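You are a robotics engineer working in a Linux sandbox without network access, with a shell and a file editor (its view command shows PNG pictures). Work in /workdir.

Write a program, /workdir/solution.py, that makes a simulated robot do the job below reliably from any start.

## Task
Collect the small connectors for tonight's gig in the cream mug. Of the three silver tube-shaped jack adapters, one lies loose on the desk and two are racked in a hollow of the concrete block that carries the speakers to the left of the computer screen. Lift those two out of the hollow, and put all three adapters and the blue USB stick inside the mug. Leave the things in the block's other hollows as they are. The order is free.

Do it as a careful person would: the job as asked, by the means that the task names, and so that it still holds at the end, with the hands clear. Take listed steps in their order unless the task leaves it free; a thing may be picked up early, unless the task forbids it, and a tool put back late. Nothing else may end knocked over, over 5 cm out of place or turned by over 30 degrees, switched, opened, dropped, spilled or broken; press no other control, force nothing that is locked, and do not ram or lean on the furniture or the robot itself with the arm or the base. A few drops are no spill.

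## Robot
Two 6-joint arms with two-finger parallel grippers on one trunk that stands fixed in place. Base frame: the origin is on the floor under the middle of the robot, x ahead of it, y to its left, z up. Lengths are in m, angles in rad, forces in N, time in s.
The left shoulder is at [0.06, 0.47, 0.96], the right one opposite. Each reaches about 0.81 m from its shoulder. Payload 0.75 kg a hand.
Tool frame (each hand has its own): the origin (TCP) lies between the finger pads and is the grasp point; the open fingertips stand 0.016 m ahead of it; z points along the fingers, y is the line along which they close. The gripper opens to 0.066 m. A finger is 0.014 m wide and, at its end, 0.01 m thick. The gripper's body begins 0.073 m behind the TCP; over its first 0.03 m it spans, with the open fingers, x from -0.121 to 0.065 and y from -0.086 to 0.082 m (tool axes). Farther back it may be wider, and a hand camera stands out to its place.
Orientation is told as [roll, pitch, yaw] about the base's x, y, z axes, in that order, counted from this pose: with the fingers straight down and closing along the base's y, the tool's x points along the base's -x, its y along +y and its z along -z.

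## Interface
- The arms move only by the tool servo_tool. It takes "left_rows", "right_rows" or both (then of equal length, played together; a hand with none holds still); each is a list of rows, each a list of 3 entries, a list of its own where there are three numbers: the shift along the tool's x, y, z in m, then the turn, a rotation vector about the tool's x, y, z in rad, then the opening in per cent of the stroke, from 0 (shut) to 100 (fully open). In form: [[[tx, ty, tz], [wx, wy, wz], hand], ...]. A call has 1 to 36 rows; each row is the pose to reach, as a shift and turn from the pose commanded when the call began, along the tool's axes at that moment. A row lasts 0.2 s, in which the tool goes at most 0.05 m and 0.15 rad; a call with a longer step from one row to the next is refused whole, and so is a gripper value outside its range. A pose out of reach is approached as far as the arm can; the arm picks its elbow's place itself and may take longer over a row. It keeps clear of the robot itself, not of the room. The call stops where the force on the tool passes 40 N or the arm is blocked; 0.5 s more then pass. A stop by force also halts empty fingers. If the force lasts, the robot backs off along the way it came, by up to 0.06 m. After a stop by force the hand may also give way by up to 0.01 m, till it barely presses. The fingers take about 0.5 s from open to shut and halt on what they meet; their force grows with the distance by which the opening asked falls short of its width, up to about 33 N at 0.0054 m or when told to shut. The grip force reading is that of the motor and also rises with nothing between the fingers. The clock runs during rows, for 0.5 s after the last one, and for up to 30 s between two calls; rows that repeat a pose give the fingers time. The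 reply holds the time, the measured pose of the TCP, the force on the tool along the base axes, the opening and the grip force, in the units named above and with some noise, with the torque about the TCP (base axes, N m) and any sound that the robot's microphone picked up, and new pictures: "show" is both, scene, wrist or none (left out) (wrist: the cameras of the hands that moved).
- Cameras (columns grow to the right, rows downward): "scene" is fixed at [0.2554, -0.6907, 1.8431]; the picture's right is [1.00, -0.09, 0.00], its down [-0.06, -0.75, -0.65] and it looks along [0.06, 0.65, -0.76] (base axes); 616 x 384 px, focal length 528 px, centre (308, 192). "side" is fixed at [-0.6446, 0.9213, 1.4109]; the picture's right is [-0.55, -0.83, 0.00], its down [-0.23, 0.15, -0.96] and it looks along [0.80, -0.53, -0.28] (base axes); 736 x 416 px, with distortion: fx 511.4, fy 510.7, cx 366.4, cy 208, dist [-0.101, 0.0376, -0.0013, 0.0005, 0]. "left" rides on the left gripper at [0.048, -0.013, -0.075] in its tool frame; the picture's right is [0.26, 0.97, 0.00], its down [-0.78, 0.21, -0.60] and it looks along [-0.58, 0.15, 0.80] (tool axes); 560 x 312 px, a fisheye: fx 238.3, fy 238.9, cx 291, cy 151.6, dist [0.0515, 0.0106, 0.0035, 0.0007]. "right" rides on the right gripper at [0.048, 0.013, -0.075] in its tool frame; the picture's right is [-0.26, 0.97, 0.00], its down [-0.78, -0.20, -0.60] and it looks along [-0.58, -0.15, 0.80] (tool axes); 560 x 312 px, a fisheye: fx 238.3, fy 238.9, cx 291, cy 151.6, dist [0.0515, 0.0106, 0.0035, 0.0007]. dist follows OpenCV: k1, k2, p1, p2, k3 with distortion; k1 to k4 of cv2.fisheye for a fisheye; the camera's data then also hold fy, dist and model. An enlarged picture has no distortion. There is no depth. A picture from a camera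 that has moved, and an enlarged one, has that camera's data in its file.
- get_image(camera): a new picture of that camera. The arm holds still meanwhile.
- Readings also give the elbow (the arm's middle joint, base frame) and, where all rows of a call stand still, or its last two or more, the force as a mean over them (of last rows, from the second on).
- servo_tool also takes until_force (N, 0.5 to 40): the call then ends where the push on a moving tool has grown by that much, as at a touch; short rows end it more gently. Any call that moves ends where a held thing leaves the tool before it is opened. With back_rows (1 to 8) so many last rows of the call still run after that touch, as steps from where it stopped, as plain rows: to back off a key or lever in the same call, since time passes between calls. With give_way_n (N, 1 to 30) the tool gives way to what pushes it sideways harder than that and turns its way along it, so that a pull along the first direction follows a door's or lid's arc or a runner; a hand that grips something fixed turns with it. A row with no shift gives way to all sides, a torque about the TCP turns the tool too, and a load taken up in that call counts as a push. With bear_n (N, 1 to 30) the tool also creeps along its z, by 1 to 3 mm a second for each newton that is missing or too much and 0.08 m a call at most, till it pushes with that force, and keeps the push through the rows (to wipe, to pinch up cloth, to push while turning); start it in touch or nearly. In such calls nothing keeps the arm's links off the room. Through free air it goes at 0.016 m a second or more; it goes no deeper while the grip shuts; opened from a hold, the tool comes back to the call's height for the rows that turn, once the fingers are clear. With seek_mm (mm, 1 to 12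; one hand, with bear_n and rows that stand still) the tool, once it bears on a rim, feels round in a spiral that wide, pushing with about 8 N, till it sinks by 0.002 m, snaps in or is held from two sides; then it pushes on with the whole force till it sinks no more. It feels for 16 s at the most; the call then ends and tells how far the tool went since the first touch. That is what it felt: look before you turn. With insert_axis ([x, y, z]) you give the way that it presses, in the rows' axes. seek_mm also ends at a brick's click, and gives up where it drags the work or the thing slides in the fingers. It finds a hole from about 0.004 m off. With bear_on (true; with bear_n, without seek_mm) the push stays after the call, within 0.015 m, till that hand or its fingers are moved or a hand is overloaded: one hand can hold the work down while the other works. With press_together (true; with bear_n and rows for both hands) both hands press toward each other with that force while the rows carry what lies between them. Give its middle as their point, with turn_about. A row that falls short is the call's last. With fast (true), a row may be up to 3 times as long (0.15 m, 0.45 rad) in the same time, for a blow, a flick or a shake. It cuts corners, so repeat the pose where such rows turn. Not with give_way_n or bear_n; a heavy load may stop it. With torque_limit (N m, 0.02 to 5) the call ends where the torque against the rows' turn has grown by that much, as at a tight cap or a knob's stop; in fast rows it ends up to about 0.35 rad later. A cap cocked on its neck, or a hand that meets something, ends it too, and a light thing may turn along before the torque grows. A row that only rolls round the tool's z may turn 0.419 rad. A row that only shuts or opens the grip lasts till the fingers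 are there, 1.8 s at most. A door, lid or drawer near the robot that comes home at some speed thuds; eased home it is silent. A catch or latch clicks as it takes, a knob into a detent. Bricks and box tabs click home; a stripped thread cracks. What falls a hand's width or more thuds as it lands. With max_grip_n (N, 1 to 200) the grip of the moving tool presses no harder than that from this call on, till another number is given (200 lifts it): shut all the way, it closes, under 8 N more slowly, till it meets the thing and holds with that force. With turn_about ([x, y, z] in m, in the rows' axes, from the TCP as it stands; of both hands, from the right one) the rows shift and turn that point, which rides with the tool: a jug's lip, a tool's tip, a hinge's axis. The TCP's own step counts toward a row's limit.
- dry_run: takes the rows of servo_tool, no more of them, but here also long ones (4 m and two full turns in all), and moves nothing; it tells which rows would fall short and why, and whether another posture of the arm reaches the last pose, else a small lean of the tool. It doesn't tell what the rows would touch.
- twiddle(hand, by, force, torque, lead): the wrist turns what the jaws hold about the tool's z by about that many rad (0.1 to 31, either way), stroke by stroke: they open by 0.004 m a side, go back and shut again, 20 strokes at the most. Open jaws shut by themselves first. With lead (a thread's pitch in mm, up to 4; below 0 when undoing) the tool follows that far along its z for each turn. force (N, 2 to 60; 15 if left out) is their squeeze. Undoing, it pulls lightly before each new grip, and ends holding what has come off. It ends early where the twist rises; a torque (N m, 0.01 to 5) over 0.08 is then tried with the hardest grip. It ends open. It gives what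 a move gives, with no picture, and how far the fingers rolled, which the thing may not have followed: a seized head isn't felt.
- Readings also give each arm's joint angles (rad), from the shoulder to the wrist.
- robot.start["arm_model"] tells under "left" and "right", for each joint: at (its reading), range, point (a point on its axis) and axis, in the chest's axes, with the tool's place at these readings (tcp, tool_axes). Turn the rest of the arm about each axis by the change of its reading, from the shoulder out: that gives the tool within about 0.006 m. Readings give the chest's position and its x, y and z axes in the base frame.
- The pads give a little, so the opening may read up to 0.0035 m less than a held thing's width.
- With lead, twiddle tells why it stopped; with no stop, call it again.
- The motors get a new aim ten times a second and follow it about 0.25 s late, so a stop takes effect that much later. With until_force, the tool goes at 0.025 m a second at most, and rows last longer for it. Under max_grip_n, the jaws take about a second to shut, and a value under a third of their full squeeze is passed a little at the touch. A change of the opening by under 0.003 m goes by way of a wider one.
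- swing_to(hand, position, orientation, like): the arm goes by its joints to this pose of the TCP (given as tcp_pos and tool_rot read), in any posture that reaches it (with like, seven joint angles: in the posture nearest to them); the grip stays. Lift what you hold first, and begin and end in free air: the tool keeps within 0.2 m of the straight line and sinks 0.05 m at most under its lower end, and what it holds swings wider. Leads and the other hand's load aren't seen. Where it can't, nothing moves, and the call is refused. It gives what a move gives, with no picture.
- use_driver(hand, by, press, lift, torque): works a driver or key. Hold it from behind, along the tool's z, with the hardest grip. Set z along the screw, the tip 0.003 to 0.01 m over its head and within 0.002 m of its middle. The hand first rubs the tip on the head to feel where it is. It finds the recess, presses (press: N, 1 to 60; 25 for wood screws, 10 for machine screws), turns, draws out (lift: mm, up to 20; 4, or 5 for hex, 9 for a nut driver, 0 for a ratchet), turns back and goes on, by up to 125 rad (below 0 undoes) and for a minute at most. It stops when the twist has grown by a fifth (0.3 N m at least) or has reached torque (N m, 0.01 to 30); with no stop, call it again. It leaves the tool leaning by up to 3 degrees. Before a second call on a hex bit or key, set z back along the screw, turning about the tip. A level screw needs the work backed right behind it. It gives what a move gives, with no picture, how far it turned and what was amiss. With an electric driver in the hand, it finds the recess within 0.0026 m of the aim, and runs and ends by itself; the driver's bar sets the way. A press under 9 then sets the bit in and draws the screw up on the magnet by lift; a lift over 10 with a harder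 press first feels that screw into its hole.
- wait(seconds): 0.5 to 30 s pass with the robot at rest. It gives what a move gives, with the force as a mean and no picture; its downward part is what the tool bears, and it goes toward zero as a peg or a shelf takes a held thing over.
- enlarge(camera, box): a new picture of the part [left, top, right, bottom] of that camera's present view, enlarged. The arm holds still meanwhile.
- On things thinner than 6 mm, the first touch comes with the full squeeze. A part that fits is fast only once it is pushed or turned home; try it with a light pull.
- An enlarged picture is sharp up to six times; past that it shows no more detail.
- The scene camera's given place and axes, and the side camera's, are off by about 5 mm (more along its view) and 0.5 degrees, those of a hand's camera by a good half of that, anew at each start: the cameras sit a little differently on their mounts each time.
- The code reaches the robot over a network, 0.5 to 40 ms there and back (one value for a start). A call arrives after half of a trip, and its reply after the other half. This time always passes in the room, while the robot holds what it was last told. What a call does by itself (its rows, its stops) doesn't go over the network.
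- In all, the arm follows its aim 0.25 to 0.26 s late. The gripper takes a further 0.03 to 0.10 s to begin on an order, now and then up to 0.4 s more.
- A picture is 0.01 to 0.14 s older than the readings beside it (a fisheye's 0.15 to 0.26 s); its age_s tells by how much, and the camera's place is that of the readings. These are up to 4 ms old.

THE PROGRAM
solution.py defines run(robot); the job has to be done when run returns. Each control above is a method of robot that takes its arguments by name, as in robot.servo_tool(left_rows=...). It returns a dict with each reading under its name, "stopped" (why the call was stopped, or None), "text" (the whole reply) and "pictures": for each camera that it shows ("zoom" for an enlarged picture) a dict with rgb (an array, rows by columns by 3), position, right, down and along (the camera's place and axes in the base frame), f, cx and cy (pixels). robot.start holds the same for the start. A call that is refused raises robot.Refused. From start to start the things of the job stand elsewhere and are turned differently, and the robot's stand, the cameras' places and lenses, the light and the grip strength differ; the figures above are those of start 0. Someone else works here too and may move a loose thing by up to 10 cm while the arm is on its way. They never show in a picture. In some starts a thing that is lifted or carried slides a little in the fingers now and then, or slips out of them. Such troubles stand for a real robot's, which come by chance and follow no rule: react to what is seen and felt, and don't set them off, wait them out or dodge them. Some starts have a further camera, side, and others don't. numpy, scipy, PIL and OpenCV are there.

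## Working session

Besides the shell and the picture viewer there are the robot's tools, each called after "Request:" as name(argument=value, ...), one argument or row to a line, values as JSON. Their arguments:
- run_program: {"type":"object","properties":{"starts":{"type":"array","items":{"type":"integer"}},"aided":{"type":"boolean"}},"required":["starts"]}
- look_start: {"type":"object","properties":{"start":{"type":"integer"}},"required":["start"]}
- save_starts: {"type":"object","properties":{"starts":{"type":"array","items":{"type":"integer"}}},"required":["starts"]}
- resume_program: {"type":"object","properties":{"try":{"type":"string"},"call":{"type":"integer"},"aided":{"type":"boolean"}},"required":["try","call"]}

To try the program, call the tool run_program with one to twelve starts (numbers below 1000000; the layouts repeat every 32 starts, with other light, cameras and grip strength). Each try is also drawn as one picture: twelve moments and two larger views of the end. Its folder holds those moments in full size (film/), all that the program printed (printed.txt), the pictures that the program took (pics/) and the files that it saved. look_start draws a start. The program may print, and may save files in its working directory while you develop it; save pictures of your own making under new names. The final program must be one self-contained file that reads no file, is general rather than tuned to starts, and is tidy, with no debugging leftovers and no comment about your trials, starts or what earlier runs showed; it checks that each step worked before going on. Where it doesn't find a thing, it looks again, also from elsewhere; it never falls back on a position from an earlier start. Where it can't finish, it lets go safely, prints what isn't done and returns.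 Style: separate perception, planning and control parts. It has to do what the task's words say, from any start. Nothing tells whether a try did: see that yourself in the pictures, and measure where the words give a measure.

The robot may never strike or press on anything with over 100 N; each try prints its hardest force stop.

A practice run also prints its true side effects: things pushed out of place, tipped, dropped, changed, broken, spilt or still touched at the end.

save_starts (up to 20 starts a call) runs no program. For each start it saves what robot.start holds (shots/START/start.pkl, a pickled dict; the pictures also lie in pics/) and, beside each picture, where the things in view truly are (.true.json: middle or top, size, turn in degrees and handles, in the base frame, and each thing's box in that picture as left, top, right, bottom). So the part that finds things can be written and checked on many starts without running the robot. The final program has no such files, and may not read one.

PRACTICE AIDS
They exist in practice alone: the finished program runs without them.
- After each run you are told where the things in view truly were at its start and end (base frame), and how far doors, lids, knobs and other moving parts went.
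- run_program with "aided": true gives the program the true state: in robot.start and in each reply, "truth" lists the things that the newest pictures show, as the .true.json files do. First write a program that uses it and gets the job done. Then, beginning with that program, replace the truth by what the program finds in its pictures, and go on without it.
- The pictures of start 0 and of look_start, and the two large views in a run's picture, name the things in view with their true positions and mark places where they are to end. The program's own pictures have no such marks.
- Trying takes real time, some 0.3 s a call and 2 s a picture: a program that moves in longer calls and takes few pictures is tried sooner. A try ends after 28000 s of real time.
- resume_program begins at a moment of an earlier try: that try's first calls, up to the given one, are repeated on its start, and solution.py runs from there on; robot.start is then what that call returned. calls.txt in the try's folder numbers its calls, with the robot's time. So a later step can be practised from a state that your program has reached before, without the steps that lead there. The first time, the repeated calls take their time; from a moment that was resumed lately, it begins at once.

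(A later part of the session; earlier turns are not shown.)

```bash
cd /workdir && wc src/*.py && cat mk.sh && cat src/60_job.py
```

```text
  322  1682 12983 src/10_geometry.py
  172  1053  8891 src/20_camera.py
   94   542  4777 src/25_block.py
  195  1391 10769 src/30_desk.py
   80   610  4655 src/35_shim.py
  426  2609 19906 src/40_planning.py
  206  1027  9563 src/50_control.py
  520  2359 24472 src/60_job.py
 2015 11273 96016 total
#!/bin/sh
# mk.sh [dev files...]: build solution.py
cd /workdir; cat src/*.py "$@" > solution.py; python3 -c "import solution" && rm -rf __pycache__


# =============================================================================
# The job
# =============================================================================

PARKED = pose((0.2, -0.55, 1.15), FINGERS_DOWN)
CALIBRATION_POSES = [pose((0.3, 0.55, 1.1), pointing(heading * DEG, dip * DEG))
                     for heading, dip in ((55, 28), (75, 40), (30, 60))]
SURVEY_POSES = [pose(position, pointing(heading * DEG, 25 * DEG)) for position, heading in
                (((0.33, 0.25, 1.08), 10), ((0.33, 0.45, 1.08), 15), ((0.3, 0.1, 1.1), 25), ((0.33, 0.65, 1.1), 10))]
DESK_SPOTS = (      # in the workplace's frame: ahead, left, and the side to look from
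    (-0.15, -0.19, 0), (-0.17, -0.03, 0), (-0.06, -0.13, 0.5), (-0.18, -0.33, 0), (-0.06, -0.28, -0.5),
    (-0.15, -0.19, 0.9), (-0.15, -0.19, -0.9))
HOLLOW_VIEWPOINTS = ((-0.06, 0.038, 0.03), (-0.06, -0.033, 0.03), (-0.055, 0.0, 0.02))
SHELF_SPOTS = ((0.07, -0.47, 0), (0.07, -0.47, 0.6), (0.07, -0.33, 0), (0.07, -0.62, 0))
BEHIND_SHIM = np.array([-0.08, 0, 0.04])   # how a viewpoint shifts when the hand holds the shim
OVER_SHIM = hand_at((0.03, 0, 0.015), 42 * DEG, -55 * DEG)      # in the shim's frame
MOST_STROKES = 8
SIGHT_DEPTH = 0.038     # with the fingers deeper in, the camera is too close to the block
MOST_TRIES = 5


class Job:
    def __init__(self, robot):
        self.robot = robot
        self.arm = Arm(robot, "left")
        self.eyes = Eyes(robot, self.arm)
        self.helper = Eyes(robot, Arm(robot, "right"))
        self.room = None
        self.mug_known = False
        self.way_out = None
        self.wanted = {ADAPTER: 3, STICK: 1}
        self.strokes = MOST_STROKES
        self.shim_home = None

    # --- the order of work ---------------------------------------------------

    def run(self):
        preparations = self.park_other_arm, self.calibrate, self.locate_block, self.locate_mug
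        if all(self.persist(step) for step in preparations):
            self.collect()
        if self.arm.held:
            self.persist(self.put_down)
        self.persist(self.stand_clear)
        missing = [f"{count} x {shape.name}" for shape, count in self.wanted.items() if count]
        print("Not seen to go into the mug: " + ", ".join(missing) if missing else "All four connectors are in the mug.")

    def collect(self):
        """Empty the hollow and the desk; go round again for what has gone astray."""
        sources = [self.fetch_racked] + [functools.partial(self.fetch_loose, shape) for shape in self.wanted]
        for _ in range(3):
            for fetch in sources:
                for _ in range(MOST_TRIES):
                    self.persist(fetch)
                    if not self.arm.held:
                        break
                    self.persist(self.deliver if is_square(self.arm.held.shape, self.arm.opening) else self.put_down)
                    if self.arm.held:
                        return
            if not any(self.wanted.values()):
                return

    def persist(self, step):
        """Try a step until it works, and tell whether it did."""
        for _ in range(MOST_TRIES):
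            try:
                step()
                return True
            except (Setback, self.robot.Refused) as setback:
                print(f"Setback: {setback}")
                with contextlib.suppress(Setback, self.robot.Refused):
                    self.back_out()
        return False

    def back_out(self):
        if self.way_out:
            self.way_out()
            self.way_out = None

    def go(self, target):
        self.back_out()
        self.arm.travel(target, self.room)

    def grip(self, connector, frame=np.eye(4)):
        """Shut the fingers on a connector whose pose is given in that frame."""
        before = self.arm.opening
        if not self.arm.feels_something():
            self.arm.set_opening(before)
            raise Setback(f"the fingers did not get the {connector.shape.name}")
        self.arm.held = as_held(connector, inverse(frame) @ self.arm.tool, self.arm.opening)

    # --- getting ready, and ending -------------------------------------------

    def park_other_arm(self):
        self.helper.arm.travel(PARKED)

    def calibrate(self):
        for tool in CALIBRATION_POSES:
            self.arm.travel(tool)
            self.arm.set_opening(STROKE)
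            self.eyes.mount = np.eye(4)
            round_tips = lattice((-0.015, 0.015), (-0.04, 0.04), (0, -0.015))
            views = [self.eyes.look(), self.eyes.look_closely(place(self.arm.tool, TIP + round_tips))]
            self.arm.set_opening(0.022)
            views.append(self.eyes.look_closely(place(self.arm.tool, TIP + 0.6 * round_tips)))
            self.eyes.mount, merit = find_mount(views)
            if merit > 0.55:
                return
        raise Setback("the camera does not make out the fingers")

    def locate_block(self):
        for tool in SURVEY_POSES:
            self.arm.travel(tool)
            self.arm.set_opening(STROKE)
            block, merit = find_block(self.eyes.look())
            if merit > 0.6:
                self.room = Room(block)
                return
        raise Setback("the concrete block was not found")

    def put_down(self):
        """Lay what the hand holds on a free part of the desk."""
        self.back_out()
        if self.arm.held:
            hand = self.arm.hand()
            tool = plan_put_down(self.room, self.arm.tool, hand)
            self.go(stand_off(tool, hand))
            self.way_out = self.rise
            self.arm.move(backed_up_to(tool, hand, self.room.desk + 0.02), 0.1, 0.003)
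            self.arm.touch_down(0.06)
            self.arm.release(self.arm.opening + 0.015)

    def stand_clear(self):
        self.go(SURVEY_POSES[0])

    # --- the hollow ----------------------------------------------------------

    def fetch_racked(self):
        """Take an adapter out of the hollow; one that the fingers cannot get at is pulled forward first."""
        while self.wanted[ADAPTER] and not self.arm.held:
            faces = self.look_into_hollow()
            face, grasp = first_to_grasp(self.room, faces)
            if grasp:
                self.take_barrel(face, grasp)
            elif faces and self.strokes:
                self.use_shim()
            else:
                return

    def sight_block(self):
        block, merit = follow_block(self.eyes.look(), self.room.block)
        if merit < 0.6:
            raise Setback("the block's hollows were not recognised")
        self.room.block = self.eyes.wide.block = block

    def steer(self, target, within=0.001):
        """Bring the hand to a pose in the block's frame, by eye."""
        for _ in range(3):
            self.arm.move(self.room.block @ target, 0.025)
            if place(target, HEEL)[0] > SIGHT_DEPTH:
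                return
            self.sight_block()
            if np.linalg.norm(place(self.arm.tool, TIP) - place(self.room.block @ target, TIP)) < within:
                return

    def in_block_frame(self):
        return inverse(self.room.block) @ self.arm.tool

    def draw_back(self, depth=-0.05):
        """Lift the fingers a little and draw them straight back until the heel is at that depth."""
        here = self.in_block_frame()
        way = place(here, HEEL)[0] - depth
        if way > 0:
            self.arm.move(self.room.block @ shifted(here, (-min(way, 0.006), 0, 0.002)), within=0.003)
            self.arm.move(self.room.block @ shifted(here, (-way, 0, 0.005)), within=0.003)

    def leave_hollow(self):
        """Draw the hand out and to the right, so that an adapter is not carried over the recorder's buttons."""
        here = self.in_block_frame()
        depth, aside, _ = place(here, HEEL)
        if self.arm.held and self.arm.held.shape == SHIM:
            self.draw_back(BEHIND_SHIM[0] - 0.05)
            self.arm.move(self.room.block @ hand_at(BEHIND_SHIM + (-0.13, 0, 0.05), 25 * DEG), 0.2, 0.01)
            return
        if self.arm.held and depth > -0.03:
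            self.draw_back(WAY_OUT[0, 0])
            shift = min(WAY_OUT[0, 0] - depth, -0.002), WAY_OUT[0, 1] - aside, 0.005
            self.arm.move(self.room.block @ shifted(here, shift), within=0.0015)
        else:
            self.draw_back()
        self.arm.move(self.room.block @ hand_at(np.r_[WAY_OUT[1], 0.025], 20 * DEG), 0.2, 0.01)

    def look_into_hollow(self):
        """The faces of the adapters in the hollow, those nearest to the way out first."""
        aloof = BEHIND_SHIM if self.arm.held else np.zeros(3)
        if self.way_out == self.leave_hollow:
            self.draw_back(aloof[0] - 0.05)
        else:
            self.go(self.room.block @ hand_at(aloof + (-0.13, 0, 0.05), 25 * DEG))
            self.sight_block()
            self.way_out = self.leave_hollow
        if not self.arm.held:
            self.arm.set_opening(STROKE)
        views = []
        for heel in HOLLOW_VIEWPOINTS:
            self.arm.move(self.room.block @ hand_at(aloof + heel, 20 * DEG), 0.1, 0.004)
            self.sight_block()
            views.append(self.eyes.look_closely(place(self.room.block, 1.15 * MOUTHS[0])))
            views[-1].block = self.room.block
        faces = [face for merit, face in find_barrel_faces(views) if merit > 0.42]
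        return sorted(faces, key=lambda face: face[0] + face[1] / 2)

    def enter(self, target, lead, face):
        """Steer along the hollow to just above a pose, halting with the leading point before the mouth and a deep face.

        The way begins a little nearer to the middle, away from the mouth's edge.
        """
        above, (depth, aside, _) = raised(target, self.arm.hand()), place(target, lead)
        self.steer(shifted(above, (min(face[0], 0) - 0.012 - depth, np.clip(-aside, -0.003, 0.003), 0)), 0.002)
        if face[0] > 0.018:
            self.steer(shifted(above, (face[0] - 0.008 - depth) * X), 0.002)
        self.steer(above, 0.002)

    def take_barrel(self, face, grasp):
        self.arm.set_opening(grasp.opening)
        self.enter(grasp.tool, HEEL, face)
        self.arm.press(self.room.block @ shifted(grasp.tool, -AMPLE_GAP * Z))
        self.grip(Item(ADAPTER, pose(np.r_[face[:2], AXIS_HEIGHT])), self.room.block)

    # --- the shim ------------------------------------------------------------

    def use_shim(self):
        """Borrow the shim from the shelf, which only the right hand reaches, and put it back."""
        lend, give_back = (functools.partial(self.pass_shim, *pair, itertools.cycle(MEETINGS))
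                           for pair in ((self.helper, self.eyes), (self.eyes, self.helper)))
        self.go(backed(MEETINGS[0] @ SHIM_HOLDS["left"], 0.12))
        if not all(self.persist(step) for step in (self.take_shim, lend, self.pull_forward)):
            self.strokes = 0
        if self.arm.held:
            self.persist(give_back)
        if self.helper.arm.held:
            self.persist(self.lay_shim_back)
        self.persist(self.park_other_arm)

    def sight_shim(self, eyes, guess, leeway):
        """The shim's pose near a guess, from an enlarged picture."""
        eyes.look(past_load=True)
        shim, merit = follow_shim(eyes.look_closely(around(place(guess, SHIM.points()), leeway)), guess, leeway)
        if merit < 0.75:
            raise Setback("the shim is not where it was")
        return shim

    def sight_held_shim(self):
        shim, merit = fit_held_shim(self.eyes.look(past_load=True), self.arm.tool @ self.arm.held.pose)
        if merit < 0.4:
            raise Setback("the shim was not made out in the fingers")
        self.arm.held = Item(SHIM, inverse(self.arm.tool) @ shim)

    def search_shim(self):
        eyes, arm = self.helper, self.helper.arm
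        for ahead, left, round_by in SHELF_SPOTS:
            spot = place(self.room.frame, (ahead, left, BLOCK_FOOT))
            tool = plan_view(self.room, spot, round_by, arm.side)
            if tool is not None:
                arm.travel(tool, self.room)
                arm.set_opening(STROKE)
                shim, merit = find_shim(eyes.look(), spot, 0.12)
                if merit > 0.7:
                    return shim
        raise Setback("no shim was found on the shelf")

    def take_shim(self):
        """Grip the shim's end by its edges. If the hand cannot get square to that end, it rakes it nearer first."""
        arm, shim = self.helper.arm, self.search_shim()
        shim = self.stand_before_shim(shim, OVER_SHIM)
        if self.shim_home is None:
            self.shim_home = shim
        angle, rake, hold = plan_swing(shim), plan_rake(shim), shifted(SHIM_HOLDS[arm.side], 0.004 * Z)
        if angle:
            self.land(shim @ rake, 0)
            drawn = shim @ raked(rake, angle)
            arm.press(shifted(drawn, (arm.tool[2, 3] - drawn[2, 3] - 0.004) * Z), 0.025)
            self.back_out()
        shim = self.stand_before_shim(swung(shim, angle), hold)
        arm.move(backed(shim @ hold, 0.06), within=0.002)
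        shim, _ = fit_shim(self.helper.look(), shim, [0.004] * 3 + [0.005] * 3)
        self.land(shim @ hold, SHIM_OPENING)
        arm.set_opening(SHIM.width + 0.008)
        arm.touch_down(0.02)
        self.grip_shim(arm)
        self.back_out()

    def stand_before_shim(self, shim, tool):
        """Look at the shim from where the way to a pose in its frame begins."""
        self.helper.arm.travel(backed(shim @ tool, 0.11), self.room)
        self.helper.arm.set_opening(STROKE)
        return self.sight_shim(self.helper, shim, 0.03)

    def land(self, tool, opening):
        """Bring the right hand down on the shelf."""
        arm, self.way_out = self.helper.arm, self.leave_shelf
        arm.set_opening(opening)
        arm.move(shifted(tool, 0.016 * Z), within=0.0015)
        arm.touch_down(0.05)

    def grip_shim(self, arm):
        if not arm.feels_something() or abs(arm.opening - SHIM.width) > 0.004:
            arm.set_opening(SHIM_OPENING)
            raise Setback("the fingers did not get the shim")
        arm.held = Item(SHIM, inverse(SHIM_HOLDS[arm.side]))

    def leave_shelf(self):
        arm = self.helper.arm
        arm.move(shifted(arm.tool, 0.01 * Z), 0.025, 0.005)
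        arm.move(shifted(backed(arm.tool, 0.04), 0.03 * Z), 0.1, 0.01)

    def pass_shim(self, giver, taker, meetings):
        """Hand the shim over in the air: the giver holds it out, and the taker steers round its free end."""
        if not giver.arm.held:
            raise Setback("the shim is lost")
        arm, hold, shim = taker.arm, SHIM_HOLDS[taker.arm.side], next(meetings)
        self.back_out()
        arm.travel(backed(shim @ hold, 0.12), self.room)
        arm.set_opening(STROKE)
        giver.arm.travel(shim @ inverse(giver.arm.held.pose), self.room)
        self.way_out = functools.partial(arm.move, arm.tool, 0.1, 0.01)
        for distance, leeway in ((0.07, 0.036), (0.035, 0.009), (0, 0.009)):
            arm.move(backed(shim @ hold, distance), within=0.0015)
            shim = self.sight_shim(taker, shim, leeway)
        arm.move(shim @ hold)
        self.grip_shim(arm)
        self.way_out = None
        giver.arm.release(SHIM_OPENING)
        giver.arm.move(backed(giver.arm.tool, 0.1), 0.1, 0.01)

    def pull_forward(self):
        """Stroke the nearest adapter to the front with the shim, until the fingers can get at one."""
        while self.arm.held:
            faces = self.look_into_hollow()
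            if not faces or first_to_grasp(self.room, faces)[1]:
                return
            if not self.strokes:
                raise Setback("the shim does not bring the adapter forward")
            self.strokes -= 1
            self.sight_held_shim()
            over, down, drawn = plan_stroke(self.room, self.arm.held, self.arm.opening, faces[0])
            self.enter(over, self.arm.held.at(0), faces[0])
            self.arm.press(self.room.block @ down)
            self.arm.press(self.room.block @ drawn, 0.025)
            self.arm.move(self.room.block @ shifted(drawn, (0.002, 0, 0.013)), within=0.002)

    def lay_shim_back(self):
        arm = self.helper.arm
        tool = plan_shim_return(self.shim_home) @ SHIM_HOLDS[arm.side]
        arm.travel(shifted(backed(tool, 0.07), 0.02 * Z), self.room)
        self.land(shifted(tool, 0.008 * Z), 0)
        arm.release(0.03)
        self.back_out()

    # --- the desk ------------------------------------------------------------

    def desk_views(self, spots):
        """Look at these spots of the desk one after the other: yields the spot and the picture."""
        for ahead, left, side in spots:
            spot = self.room.spot(ahead, left)
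            tool = plan_view(self.room, spot, side)
            if tool is not None:
                self.go(tool)
                if not self.arm.held:
                    self.arm.set_opening(STROKE)
                yield spot, self.eyes.look()

    def search(self, shape):
        """A connector of this shape on the desk, or None. One look will do if none is missing."""
        self.locate_mug()
        for spot, view in self.desk_views(DESK_SPOTS if self.wanted[shape] else DESK_SPOTS[:1]):
            self.note_mug(view)
            for merit, guess in find_connectors(view, shape, spot, 0.16, 0.0015, count=4):
                if merit > 0.3 and self.room.on_desk(guess.points()) and self.room.in_sight(view.camera[:3, 3], guess.middle()):
                    zoom = self.eyes.look_closely(guess.middle() + circle(0.06))
                    merit, found = find_connectors(zoom, shape, guess.middle() - shape.height / 2 * Z, 0.012, 0.001)[0]
                    if merit > 0.45:
                        return with_plug(zoom, found) if shape.blue else found
        return None

    def sight_connector(self, view, connector, desk, reach):
        """The connector as this picture shows it, lying on a desk at that level."""
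        middle, camera = connector.middle(), view.camera[:3, 3]
        level = desk + connector.shape.height / 2
        spot = camera + (middle - camera) * (level - camera[2]) / (middle[2] - camera[2])
        merit, found = find_again(view, connector.shape, np.r_[spot[:2], desk], reach, heading_of(connector.pose[:3, 0]))
        if merit < 0.3:
            raise Setback(f"the {connector.shape.name} is not where it was")
        return found

    def fetch_loose(self, shape):
        connector = None if self.arm.held else self.search(shape)
        if connector:
            self.pick_up(*self.line_up(connector))

    def line_up(self, connector):
        """Bring the hand over a connector, in a way that leaves it room: gives the connector and the grasp."""
        for last in (False, False, True):
            self.locate_mug()
            grasp, before = plan_desk_grasp(self.room, connector), connector.middle()
            hand = hand_points(grasp.opening)
            self.go(stand_off(connector.pose @ grasp.tool, hand))
            view = self.eyes.look()
            connector = self.sight_connector(view, connector, connector.ground(), 0.035)
            drift = connector.middle() - before
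            if not self.note_mug(view) and np.linalg.norm(drift) < 0.015:    # an error of the readings shifts both
                self.room.mug = shifted(self.room.mug, drift)
            gap = approach_gap(self.room, connector.pose @ grasp.tool, hand)
            if gap > 0 if last else gap > min(grasp.gap - 0.002, 0.006) and self.mug_known:
                return connector, grasp
        raise Setback(f"the hand has no room at the {connector.shape.name}")

    def pick_up(self, connector, grasp):
        """Steer the fingers down round a connector, without turning the hand, and shut them."""
        shape, desk, hand = connector.shape, connector.ground(), hand_points(grasp.opening)
        axes, tip = (connector.pose @ grasp.tool)[:3, :3], place(grasp.tool, TIP)

        def above(level):
            return backed_up_to(pose(place(connector.pose, tip), axes) @ pose(-TIP), hand, level)

        self.arm.set_opening(grasp.opening)
        self.way_out = self.rise
        for height in (0.06, 0.025):
            self.arm.move(above(desk + height), 0.08, 0.002)
            connector = self.sight_connector(self.eyes.look(), connector, desk, 0.015)
        level = desk + 0.014
        for tolerance in (0.004, 0.005, 0.007):
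            self.arm.move(above(level), within=0.001)
            desk = self.arm.touch_down(0.05, axes[:, 2])
            connector = self.sight_connector(self.eyes.look(), connector, desk, 0.012)
            miss = place(inverse(connector.pose), place(self.arm.tool, TIP)) - tip
            if np.abs(miss[:2]).max() < tolerance:
                break
            level = desk + 0.005
            self.arm.move(backed_up_to(self.arm.tool, hand, level), within=0.003)
        else:
            raise Setback(f"the fingers did not get round the {shape.name}")
        lean = abs(self.arm.tool[2, 1])
        if lean * grasp.opening > 0.005:    # the lower finger of a leaning hand leaves the desk as it closes
            self.arm.set_opening((grasp.opening + shape.width) / 2)
        self.arm.press(shifted(self.arm.tool, -(0.001 + lean * (grasp.opening - shape.width)) * Z))
        self.grip(connector)

    def rise(self):
        """Draw back along the fingers to the height for travel."""
        self.arm.move(backed_up_to(self.arm.tool, self.arm.hand(), self.room.desk + TRAVEL_HEIGHT), 0.1, 0.005)

    # --- the mug -------------------------------------------------------------

    def locate_mug(self):
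        """Find the mug and its handle, unless they are known."""
        if self.mug_known:
            return
        for spot, view in self.desk_views(DESK_SPOTS):
            mug, merit = find_mug(view, spot, 0.2, 0.04)
            if merit > 0.2:
                foot = np.r_[mug[:2, 3], spot[2]]
                tool = plan_view(self.room, foot + 0.04 * Z)
                if tool is not None:
                    self.go(tool)
                    view = self.eyes.look()
                    mug, merit = find_mug(view, foot, 0.12, 0.04)
            if merit > 0.45:
                self.room.mug, self.mug_known = with_handle(view, mug), True
                return
        raise Setback("the mug was not found")

    def note_mug(self, view, reach=0.13):
        """Follow the mug if the picture shows it, and tell whether it does. Moved far, it may have turned too."""
        mug, merit = find_mug(view, self.room.mug[:3, 3], reach)
        if merit > 0.42:
            shift = mug[:3, 3] - self.room.mug[:3, 3]
            self.room.mug = shifted(self.room.mug, shift)
            self.mug_known &= np.linalg.norm(shift[:2]) < 0.04
        return merit > 0.42

    def sight_mug(self, reach):
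        if not (self.note_mug(self.eyes.look(), reach) and self.mug_known):
            self.mug_known = False
            raise Setback("the mug is not where it was")

    def deliver(self):
        """Lower the held connector into the mug and let it go there."""
        self.back_out()
        held = self.arm.held
        if not held:
            return
        self.locate_mug()
        opening = max(self.arm.opening, held.shape.width) + RELEASE_PLAY
        hand = np.vstack([hand_points(opening), held.points()])
        entry = plan_release(self.room, hand, held, self.arm.joints)
        self.go(release_way(self.room.mug, entry, hand)[0])
        self.sight_mug(0.13)
        self.way_out = self.rise
        self.arm.move(release_way(self.room.mug, entry, hand)[1], 0.08, 0.002)
        self.sight_mug(0.02)
        _, over, inside = release_way(self.room.mug, entry, hand)
        self.arm.move(over, within=0.001)
        self.way_out = functools.partial(self.arm.move, shifted(over, 0.02 * Z), 0.1, 0.005)
        self.arm.move(inside, within=0.002)
        load = place(inverse(self.room.mug) @ self.arm.tool, held.middle())
        if load[2] > MUG_HEIGHT or np.linalg.norm(load[:2]) > MUG_ROOM:
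            raise Setback(f"the {held.shape.name} did not get into the mug")
        self.arm.release(opening)
        self.back_out()
        if self.arm.feels_something():
            self.arm.held = held
            raise Setback(f"the {held.shape.name} is still in the fingers")
        self.wanted[held.shape] = max(self.wanted[held.shape] - 1, 0)
        print(f"A {held.shape.name} is in the mug.")


def run(robot):
    Job(robot).run()
```

```bash
cd /workdir && cat src/50_control.py src/10_geometry.py
```

```text
# =============================================================================
# Control
# =============================================================================

ROW_TIME = 0.2
EMPTY = 0.003       # shut fingers that read less than this hold nothing


class Arm:
    """One arm, steered by its joints so that their sag and friction can be made up for.

    A driven joint stops short of its command by its sag and by its friction band.
    Both come from a model of the load, with a part that is learnt while moving.
    """

    SETTLED = np.array([0.0012, 0.0015, 0.002, 0.004, 0.003, 0.006])
    MOST_LEARNT = np.array([0.02, 0.008])

    def __init__(self, robot, side):
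        self.robot, self.side = robot, side
        self.learnt = np.zeros((6, 2))
        self.doubt = np.tile(np.diag([0.005, 0.002]) ** 2, (6, 1, 1))
        self.held = None
        self.read(robot.start)
        self.grip = 100.0 * min(self.opening / STROKE, 1.0)
        self.synchronise()

    def read(self, reply):
        angles = reply[self.side + "_tool_rot"]
        self.tool = pose(reply[self.side + "_tcp_pos"], Rotation.from_euler("xyz", angles).as_matrix() @ FINGERS_DOWN)
        self.joint_readings = reply[self.side + "_joint angles"]
        self.joints = joint_angles(self.tool, self.side)
        if self.joints is None:
            self.joints = np.delete(self.joint_readings, 2)
        self.opening = reply[self.side + "_opening"]

    def hand(self):
        """Points of the hand and of what it holds, in the tool frame."""
        return np.vstack([hand_points(self.opening)] + ([self.held.points()] if self.held else []))

    def synchronise(self):
        """Command the pose that the hand has, so that the command is known exactly."""
        self.driven = np.zeros(6)
        self.command = self.command_for(self.joints, 0)
        angles = Rotation.from_matrix(self.command[:3, :3] @ FINGERS_DOWN).as_euler("xyz")
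        with contextlib.suppress(self.robot.Refused):
            self.read(self.robot.swing_to(hand=self.side, position=self.command[:3, 3].tolist(),
                                          orientation=angles.tolist(), like=list(self.joint_readings)))

    def command_for(self, joints, driven):
        """The pose to command so that joints driven one way (or 0: at rest) come to these angles."""
        _, wrist, tool = arm_points(joints, self.side)
        lever = np.hypot(*((wrist + tool[:3, 3]) / 2 - SHOULDER[self.side])[:2])
        sag = self.learnt[:, 0] + [0, 0.008 - 0.068 * lever, -0.006, 0, 0, 0]
        band = self.learnt[:, 1] + [0.002, 0.003 + 0.033 * lever, 0.006, 0.003, 0.003, 0.002]
        return tool_pose(joints + sag + driven * band, self.side)

    def learn(self, short, distance):
        """Update each driven joint's sag and band from how far it fell short (a Kalman step)."""
        self.doubt[:, 0, 0] += (0.0005 + 0.015 * min(distance, 0.5)) ** 2
        for joint in np.flatnonzero(self.driven):
            effect = np.array([1, self.driven[joint]])
            gain = self.doubt[joint] @ effect / (effect @ self.doubt[joint] @ effect + 0.002 ** 2)
            self.learnt[joint] = np.clip(self.learnt[joint] + gain * short[joint], -self.MOST_LEARNT, self.MOST_LEARNT)
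            self.doubt[joint] += np.diag([0, 0.0003 ** 2]) - np.outer(gain, effect @ self.doubt[joint])

    def send(self, commands):
        """Play tool poses as rows."""
        for first in range(0, len(commands), 36):
            part = commands[first:first + 36]
            steps = [inverse(self.command) @ command for command in part]
            rows = [[step[:3, 3].tolist(), turn_vector(step[:3, :3]).tolist(), self.grip] for step in steps]
            reply = self.robot.servo_tool(**{self.side + "_rows": rows})
            self.command = part[-1]
            self.read(reply)
            halted = reply["stopped"] or "out of reach" in reply["text"]
            if halted:
                self.synchronise()
            if self.held and self.opening < EMPTY:
                lost, self.held = self.held, None
                raise Setback(f"the {lost.shape.name} has slipped out of the fingers")
            if halted:
                raise Setback(reply["stopped"] or "a pose is out of reach")

    def follow(self, path, free=True):
        """Drive through joint angles.

        A free move, one without a touch, is learnt from and ends with the joints eased
        into the middle of their friction bands, where they do not creep.
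        """
        start = reached = self.joints
        commands = [self.command]
        for joints in path:
            change = joints - reached
            self.driven = np.where(np.abs(change) > self.SETTLED, np.sign(change), self.driven)
            if len(commands) == 1:
                commands.append(self.command_for(start, self.driven))
            reached = np.where(change * self.driven > 0, joints, reached)
            commands.append(self.command_for(reached, self.driven))
        commands += [commands[-1]] * 2
        if free:
            commands.append(self.command_for(reached, 0))
        self.send(in_rows(commands))
        if free:
            self.learn(reached - self.joints, np.abs(reached - start).max())
            self.driven = np.zeros(6)

    def settle(self, target, within):
        """Correct what is left of a move, unless something is in the way."""
        goal, learnt, misses = self.solve(target), self.learnt.copy(), []
        for _ in range(4):
            miss = inverse(self.tool) @ target
            misses.append(max(np.linalg.norm(place(miss, TIP) - TIP), np.linalg.norm(turn_vector(miss[:3, :3])) / 20))
            if misses[-1] < within:
                return
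            if len(misses) > 2 and misses[-1] > 0.7 * misses[-3]:
                self.learnt = learnt
                return
            self.follow([goal])

    def solve(self, target):
        joints = joint_angles(target, self.side)
        if joints is None or (joints < JOINT_LOW).any() or (joints > JOINT_HIGH).any():
            raise Setback("a pose is out of reach")
        return joints

    def travel(self, target, room=None):
        """Go to a pose by the joints, round the room's obstacles if they are known."""
        goal = self.solve(target)
        route = plan_route(room, self.joints, goal, self.hand(), self.side) if room else joint_line(self.joints, goal)
        self.follow(route[1:])
        self.settle(target, 0.005)

    def move(self, target, speed=0.05, within=0.0008):
        """Go to a pose in a straight line."""
        self.follow(self.line_to(target, speed))
        self.settle(target, within)

    def press(self, target, speed=0.015):
        """Go towards a pose in a straight line, as far as the soft joints push."""
        self.follow(self.line_to(target, speed), free=False)

    def line_to(self, target, speed):
        path = np.array([self.solve(step) for step in straight_line(self.tool, target, speed * ROW_TIME)])
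        if np.abs(np.diff(path, axis=0, prepend=[self.joints])).max() > 0.8:
            raise Setback("the wrist would have to flip")
        return path

    def touch_down(self, farthest, way=-Z):
        """Go down some way in small steps until the hand is held up; gives the level of the touch."""
        start, hand = self.tool, self.hand()
        level = lowest(start, hand)
        for depth in np.arange(0.003, farthest, 0.003):
            goal, before = shifted(start, -depth * way / way[2]), level
            self.press(goal)
            level = lowest(self.tool, hand)
            if level - lowest(goal, hand) > 0.0035 and before - level < 0.0012:
                return level
        raise Setback("the fingers met nothing")

    def set_opening(self, opening):
        self.grip = float(np.clip(100 * opening / STROKE, 0, 100))
        self.send([self.command] * 3)

    def feels_something(self):
        """Shut the fingers and tell whether something is between them."""
        self.set_opening(0)
        return self.opening > EMPTY

    def release(self, opening):
        self.held = None
        self.set_opening(opening)


def in_rows(poses):
    """The poses after the first, with more between them where a step is too long for one row."""
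    return [step for start, end in zip(poses, poses[1:]) for step in straight_line(start, end, 0.045, 0.14)]


class Eyes:
    """The camera on an arm's hand."""

    def __init__(self, robot, arm):
        self.robot, self.arm = robot, arm
        self.mount = np.eye(4)
        self.wide = None

    def view_of(self, picture, load):
        return View(picture, self.arm.tool, self.arm.opening, self.mount, load)

    def look(self, past_load=False):
        """A new picture; what the hand holds is masked, unless that is what is looked at."""
        picture = self.robot.get_image(camera=self.arm.side)["pictures"][self.arm.side]
        self.wide = self.view_of(picture, None if past_load else self.arm.held)
        return self.wide

    def look_closely(self, points):
        """An enlarged picture round these points."""
        size = self.wide.size
        pixels = self.wide.pixels(place(self.wide.hand @ inverse(self.arm.tool), points))
        half = np.clip(np.ptp(pixels, axis=0).max() / 2, size[0] / 12, size.min() / 2)
        middle = np.clip((pixels.min(0) + pixels.max(0)) / 2, half, size - half)
        box = [int(edge) for edge in np.r_[middle - half, middle + half]]
        return self.view_of(self.robot.enlarge(camera=self.arm.side, box=box)["pictures"]["zoom"], self.wide.held)
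"""Collect three jack adapters and a USB stick in the mug.

The left arm does the work. Its readings are a few degrees off, so every close
move is steered by the hand camera, against the outline of a known shape.
The parts are: geometry, perception, planning, control and the job itself.
Lengths are in m, angles in rad; a pose is a 4 x 4 matrix.
"""
import contextlib
import dataclasses
import functools
import itertools

import cv2
import numpy as np
from scipy.spatial.transform import Rotation

# =============================================================================
# Geometry: poses, the arm, and the shapes of the hand and of the things
# =============================================================================

X, Y, Z = np.eye(3)
DEG = np.pi / 180
FINGERS_DOWN = np.diag([-1.0, 1.0, -1.0])


def unit(vector):
    return vector / np.linalg.norm(vector, axis=-1, keepdims=True)


def turn(vector):
    return Rotation.from_rotvec(vector).as_matrix()


def turn_vector(rotation):
    return Rotation.from_matrix(rotation).as_rotvec()


def pose(position=(0, 0, 0), rotation=np.eye(3)):
    matrix = np.eye(4)
    matrix[:3, :3], matrix[:3, 3] = rotation, position
    return matrix


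def nudge(change):
    """The pose for six numbers: a shift and a rotation vector."""
    return pose(change[:3], turn(change[3:6]))


def level_pose(position, heading):
    return pose(position, turn(heading * Z))


def inverse(matrix):
    return pose(-matrix[:3, 3] @ matrix[:3, :3], matrix[:3, :3].T)


def place(matrix, points):
    return np.asarray(points) @ matrix[:3, :3].T + matrix[:3, 3]


def shifted(matrix, shift):
    return pose(shift) @ matrix


def heading_of(vector):
    return np.arctan2(vector[1], vector[0])


def pointing(heading, dip, roll=0.0):
    """Tool axes with the fingers along a heading, dipped below the level.

    At roll 0 the fingers close sideways and the camera hangs below them.
    """
    return turn(heading * Z) @ turn((np.pi / 2 + dip) * Y) @ turn(roll * Z)


def straight_line(start, end, step, angle_step=None, first=False):
    """Poses from just after start, or with first from start itself, up to end."""
    shift, twist = end[:3, 3] - start[:3, 3], turn_vector(start[:3, :3].T @ end[:3, :3])
    count = int(max(np.linalg.norm(shift) / step, np.linalg.norm(twist) / (angle_step or 4 * step))) + 1
    return [pose(start[:3, 3] + share * shift, start[:3, :3] @ turn(share * twist))
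            for share in np.linspace(0, 1, count + 1)[0 if first else 1:]]


def lattice(*axes):
    return np.stack(np.meshgrid(*axes, indexing="ij"), -1).reshape(-1, len(axes))


def span(low, high, step):
    return np.linspace(low, high, int(round((high - low) / step)) + 1)


def around(points, distance):
    """Six points round each of these."""
    return (points[:, None] + distance * np.array([X, Y, Z, -X, -Y, -Z])).reshape(-1, 3)


def run_lengths(curve):
    return np.r_[0, np.cumsum(np.linalg.norm(np.diff(curve, axis=0), axis=1))]


def resampled(values, curve, step):
    """Values that belong to the points of a curve, taken at even steps along it."""
    run = run_lengths(curve)
    return np.column_stack([np.interp(np.arange(0, run[-1], step), run, column) for column in values.T])


def box_points(low, high, step):
    """Points all over the faces of a box; step is one length, or one for each axis."""
    counts = (np.subtract(high, low) / step).astype(int) + 2
    points = lattice(*map(np.linspace, low, high, counts))
    return points[((points == low) | (points == high)).any(1)]


def corner_distance(*beyond):
    """The signed distance from a solid, given how far a point is beyond each of its faces."""
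    beyond = np.array(np.broadcast_arrays(*beyond))
    return np.linalg.norm(np.maximum(beyond, 0), axis=0) + np.minimum(beyond.max(0), 0)


def box_distance(points, low, high):
    return corner_distance(*np.moveaxis(np.maximum(low - points, points - high), -1, 0))


def circle(radius, height=0.0, count=48):
    angle = np.arange(count) * 2 * np.pi / count
    return np.column_stack([radius * np.cos(angle), radius * np.sin(angle), height + 0 * angle])


# --- the arm -----------------------------------------------------------------

SHOULDER = {"left": np.array([0.06, 0.47, 0.96]), "right": np.array([0.06, -0.47, 0.96])}
UPPER_ARM = np.array([0.0596, 0.0, 0.3])
FOREARM = 0.3
WRIST_TO_TCP = 0.1997
JOINT_LOW = np.array([-3.054, -1.815, 0.035, -3.054, -1.833, -3.054])
JOINT_HIGH = np.array([3.054, 1.222, 3.107, 3.054, 2.199, 3.054])


def arm_points(joints, side="left"):
    """The elbow, the wrist and the tool pose for six joint angles."""
    upper = turn(-joints[0] * Z) @ turn(joints[1] * Y)
    fore = upper @ turn(joints[2] * Y)
    tool = fore @ turn(-joints[3] * Z) @ turn(joints[4] * Y) @ turn(-joints[5] * Z)
    elbow = SHOULDER[side] + upper @ UPPER_ARM
    wrist = elbow + FOREARM * fore[:, 2]
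    return elbow, wrist, pose(wrist + WRIST_TO_TCP * tool[:, 2], tool)


def tool_pose(joints, side="left"):
    return arm_points(joints, side)[2]


def joint_angles(tool, side="left"):
    """The joint angles of the elbow-up posture for a tool pose, or None."""
    wrist = tool[:3, 3] - WRIST_TO_TCP * tool[:3, 2] - SHOULDER[side]
    upper = np.linalg.norm(UPPER_ARM)
    cosine = (wrist @ wrist - upper ** 2 - FOREARM ** 2) / (2 * upper * FOREARM)
    if abs(cosine) > 1:
        return None
    bend, crank = np.arccos(cosine), np.arctan2(UPPER_ARM[0], UPPER_ARM[2])
    lean = (np.arctan2(np.hypot(*wrist[:2]), wrist[2])
            - np.arctan2(FOREARM * np.sin(bend), upper + FOREARM * cosine))
    heading = heading_of(wrist)
    rest = (turn(heading * Z) @ turn((lean + bend) * Y)).T @ tool[:3, :3]
    return np.array([-heading, lean - crank, bend + crank, -np.arctan2(rest[1, 2], rest[0, 2]),
                     np.arccos(np.clip(rest[2, 2], -1, 1)), -np.arctan2(rest[2, 1], -rest[2, 0])])


# --- the hand (tool frame) ---------------------------------------------------

STROKE = 0.066
TIP = np.array([0.0, 0.0, 0.016])           # midway between the fingertips
HEEL = TIP + 0.007 * X                      # the tips' edge on the camera's side
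CAMERA = np.array([0.048, -0.013, -0.075])
FREE_SIGHT = unit(np.array([-0.27, 0.06, 0.96]))    # the middle of what it sees past the fingers
HAND_BODY = np.vstack([
    box_points((-0.022, -0.082, -0.103), (0.022, 0.082, -0.073), 0.02),     # the fingers' rail
    box_points((-0.121, -0.025, -0.135), (-0.03, 0.025, -0.09), 0.02),      # the bracket
    box_points((0.02, -0.028, -0.095), (0.066, 0.002, -0.068), 0.02),       # the camera
    *[circle(0.038, -back, 10) for back in (0.12, 0.15, 0.18, 0.21)]])      # the wrist
FINGER = np.vstack([        # the room that a finger needs, with y counted from its inner face
    box_points((-0.007, 0, -0.016), (0.007, 0.01, 0.016), (0.02, 0.03, 0.003)),
    box_points((-0.0083, 0, -0.021), (0.0083, 0.0163, -0.016), (0.02, 0.03, 0.003)),
    box_points((-0.0183, 0, -0.042), (0.0156, 0.0242, -0.021), (0.02, 0.03, 0.003)),
    box_points((-0.028, 0, -0.073), (0.027, 0.028, -0.042), (0.02, 0.03, 0.016))])


def fingers(opening):
    return np.vstack([(FINGER + opening / 2 * Y) * [1, side, 1] for side in (1, -1)])


def hand_points(opening):
    return np.vstack([fingers(opening), HAND_BODY])


def finger_edge(back, opening, finger, camera_side, outer):
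    """Points on one of the four long edges that a finger shows, so far back from its tip."""
    back = np.asarray(back, float)
    x = 0.0093 + 0.195 * back if camera_side else -0.0007 - 0.365 * back
    y = 0.0003 + 0.442 * back if outer else -0.0002 + 0.098 * back
    return TIP + np.column_stack([x, finger * (opening / 2 + y), -back])


def finger_hull(opening, finger):
    """Points round all that a finger hides."""
    back = span(0, 0.054, 0.003)
    edges = [finger_edge(back, opening, finger, *kind) for kind in itertools.product((True, False), repeat=2)]
    root = lattice((-0.0272, 0.0275), (0.007, 0.017, 0.027), (-0.045, -0.05, -0.055))
    foot = lattice((-0.0237, 0.0183), (0.008, 0.027), (-0.062, -0.071))
    return np.vstack(edges + [(np.vstack([root, foot]) + opening / 2 * Y) * [1, finger, 1]])


# --- the block (its frame: x into the hollows, y to the left, z up; the origin
#     is on the floor of the leftmost hollow, in the middle of its mouth) ------

HOLLOWS = ((0.0, 0.0407), (-0.1082, 0.0425), (-0.2173, 0.0412))     # middle, half width
HOLLOW_HEIGHT = 0.0498
HOLLOW_FILLET = 0.0167
HOLLOW_FLOOR = 0.0008
HOLLOW_ROOM = ((-1, -0.0415, HOLLOW_FLOOR), (1, 0.0415, 0.0486))    # what the leftmost one leaves the fingers
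BLOCK_SIDES = (-0.305, 0.0916)
BLOCK_FOOT, BLOCK_TOP = -0.022, 0.070


def hollow_outline(middle, half_width, step=0.003):
    """The mouth of a hollow, as a closed run of points."""
    corners = []
    for quarter, (left, up) in enumerate(((1, 1), (-1, 1), (-1, -1), (1, -1))):
        angle = np.linspace(quarter, quarter + 1, 12) * np.pi / 2
        centre = np.array([left * (half_width - HOLLOW_FILLET), up * (HOLLOW_HEIGHT / 2 - HOLLOW_FILLET)])
        corners.append(centre + HOLLOW_FILLET * np.column_stack([np.cos(angle), np.sin(angle)]))
    loop = np.vstack(corners + corners[:1])[:49] + [middle, HOLLOW_HEIGHT / 2]
    return np.insert(resampled(loop, loop, step), 0, 0, axis=1)


def in_hollow(points):
    """How far points in the block's frame are inside the nearest hollow's walls."""
    up = np.abs(points[..., 2] - HOLLOW_HEIGHT / 2) - HOLLOW_HEIGHT / 2 + HOLLOW_FILLET
    return np.max([HOLLOW_FILLET - corner_distance(np.abs(points[..., 1] - middle) - half_width + HOLLOW_FILLET, up)
                   for middle, half_width in HOLLOWS], axis=0)


# --- the workplace (its frame: the block's origin, turned square to the desk) -

BLOCK_SKEW = 28 * DEG
DESK_LEVEL = -0.194
DESK_CORNER = (-0.283, 0.098)       # its front left one
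FURNITURE = (       # turn, low corner, high corner
    (BLOCK_SKEW, (0.0, BLOCK_SIDES[0], BLOCK_FOOT), (0.3, BLOCK_SIDES[1], 0.8)),    # block and speakers
    (0.0, (0.0, -1.5, -0.05), (0.5, 0.11, -0.015)),                                 # shelf
    (0.0, (0.0, 0.07, -0.2), (0.5, 0.11, -0.02)),                                   # its side
    (0.0, (0.19, -1.5, -0.05), (0.5, -0.2, 0.8)),                                   # screen
    (12 * DEG, (-0.085, -0.013, -0.2), (0.02, 0.09, -0.098)),                       # recorder
    (0.0, (-0.085, -1.5, -0.2), (0.2, -0.355, -0.13)),                              # audio interface
    (0.0, (-0.205, -1.5, -0.2), (0.0, -0.52, -0.17)))                               # keyboard


# --- the mug (its frame: x towards the handle, the origin under its middle) ---

MUG_HEIGHT, MUG_RADIUS, MUG_BORE = 0.095, 0.039, 0.0355
HANDLE_BOX = ((0.0, -0.009, 0.018), (0.078, 0.009, 0.088))
HANDLE_LOOP = np.array([(0.05, 0, 0.08), (0.06, 0, 0.078), (0.068, 0, 0.07), (0.072, 0, 0.056), (0.068, 0, 0.042)])


# --- the connectors (frame: x along the thing, z up; the origin is in the
#     middle of the blunt end) -------------------------------------------------

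@dataclasses.dataclass(frozen=True)
class Shape:
    """A thick body with a thin plug."""
    name: str
    length: float
    body_length: float
    width: float
    height: float
    plug_width: float
    grips: tuple        # where along it the fingers may take it, best first
    blue: bool

    def parts(self):
        """The body's and the plug's box."""
        body, plug = np.array([0, self.width, self.height]) / 2, np.array([0, self.plug_width, self.height / 2]) / 2
        return (-body, body + self.body_length * X), (self.body_length * X - plug, plug + self.length * X)

    def points(self, step=0.02):
        return np.vstack([box_points(low, high, (step, 0.02, 0.02)) for low, high in self.parts()])


ADAPTER = Shape("jack adapter", 0.048, 0.018, 0.0125, 0.0113, 0.0064, (0.01,), False)
STICK = Shape("USB stick", 0.052, 0.040, 0.018, 0.009, 0.012, (0.021, 0.012, 0.029), True)
SHIM = Shape("wooden shim", 0.13, 0.13, 0.018, 0.003, 0.0, (), False)
AXIS_HEIGHT = HOLLOW_FLOOR + ADAPTER.height / 2      # of an adapter in the hollow
BARREL_RADIUS, SOCKET_RADIUS = 0.006, 0.0018


@dataclasses.dataclass
class Item:
    shape: Shape
    pose: np.ndarray

    def points(self, step=0.02):
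        return place(self.pose, self.shape.points(step))

    def at(self, along):
        return place(self.pose, along * X)

    def middle(self):
        return self.at(self.shape.length / 2)

    def ground(self):
        """The level on which it lies."""
        return self.pose[2, 3] - self.shape.height / 2

    def seen_from(self, frame):
        return Item(self.shape, inverse(frame) @ self.pose)


def ring(radius, first=0.0, last=2 * np.pi, count=32):
    """Points of a circle round the x axis, counted from the top."""
    angle = np.linspace(first, last, count, endpoint=False) + (last - first) / count / 2
    return radius * np.column_stack([0 * angle, np.sin(angle), np.cos(angle)])
```

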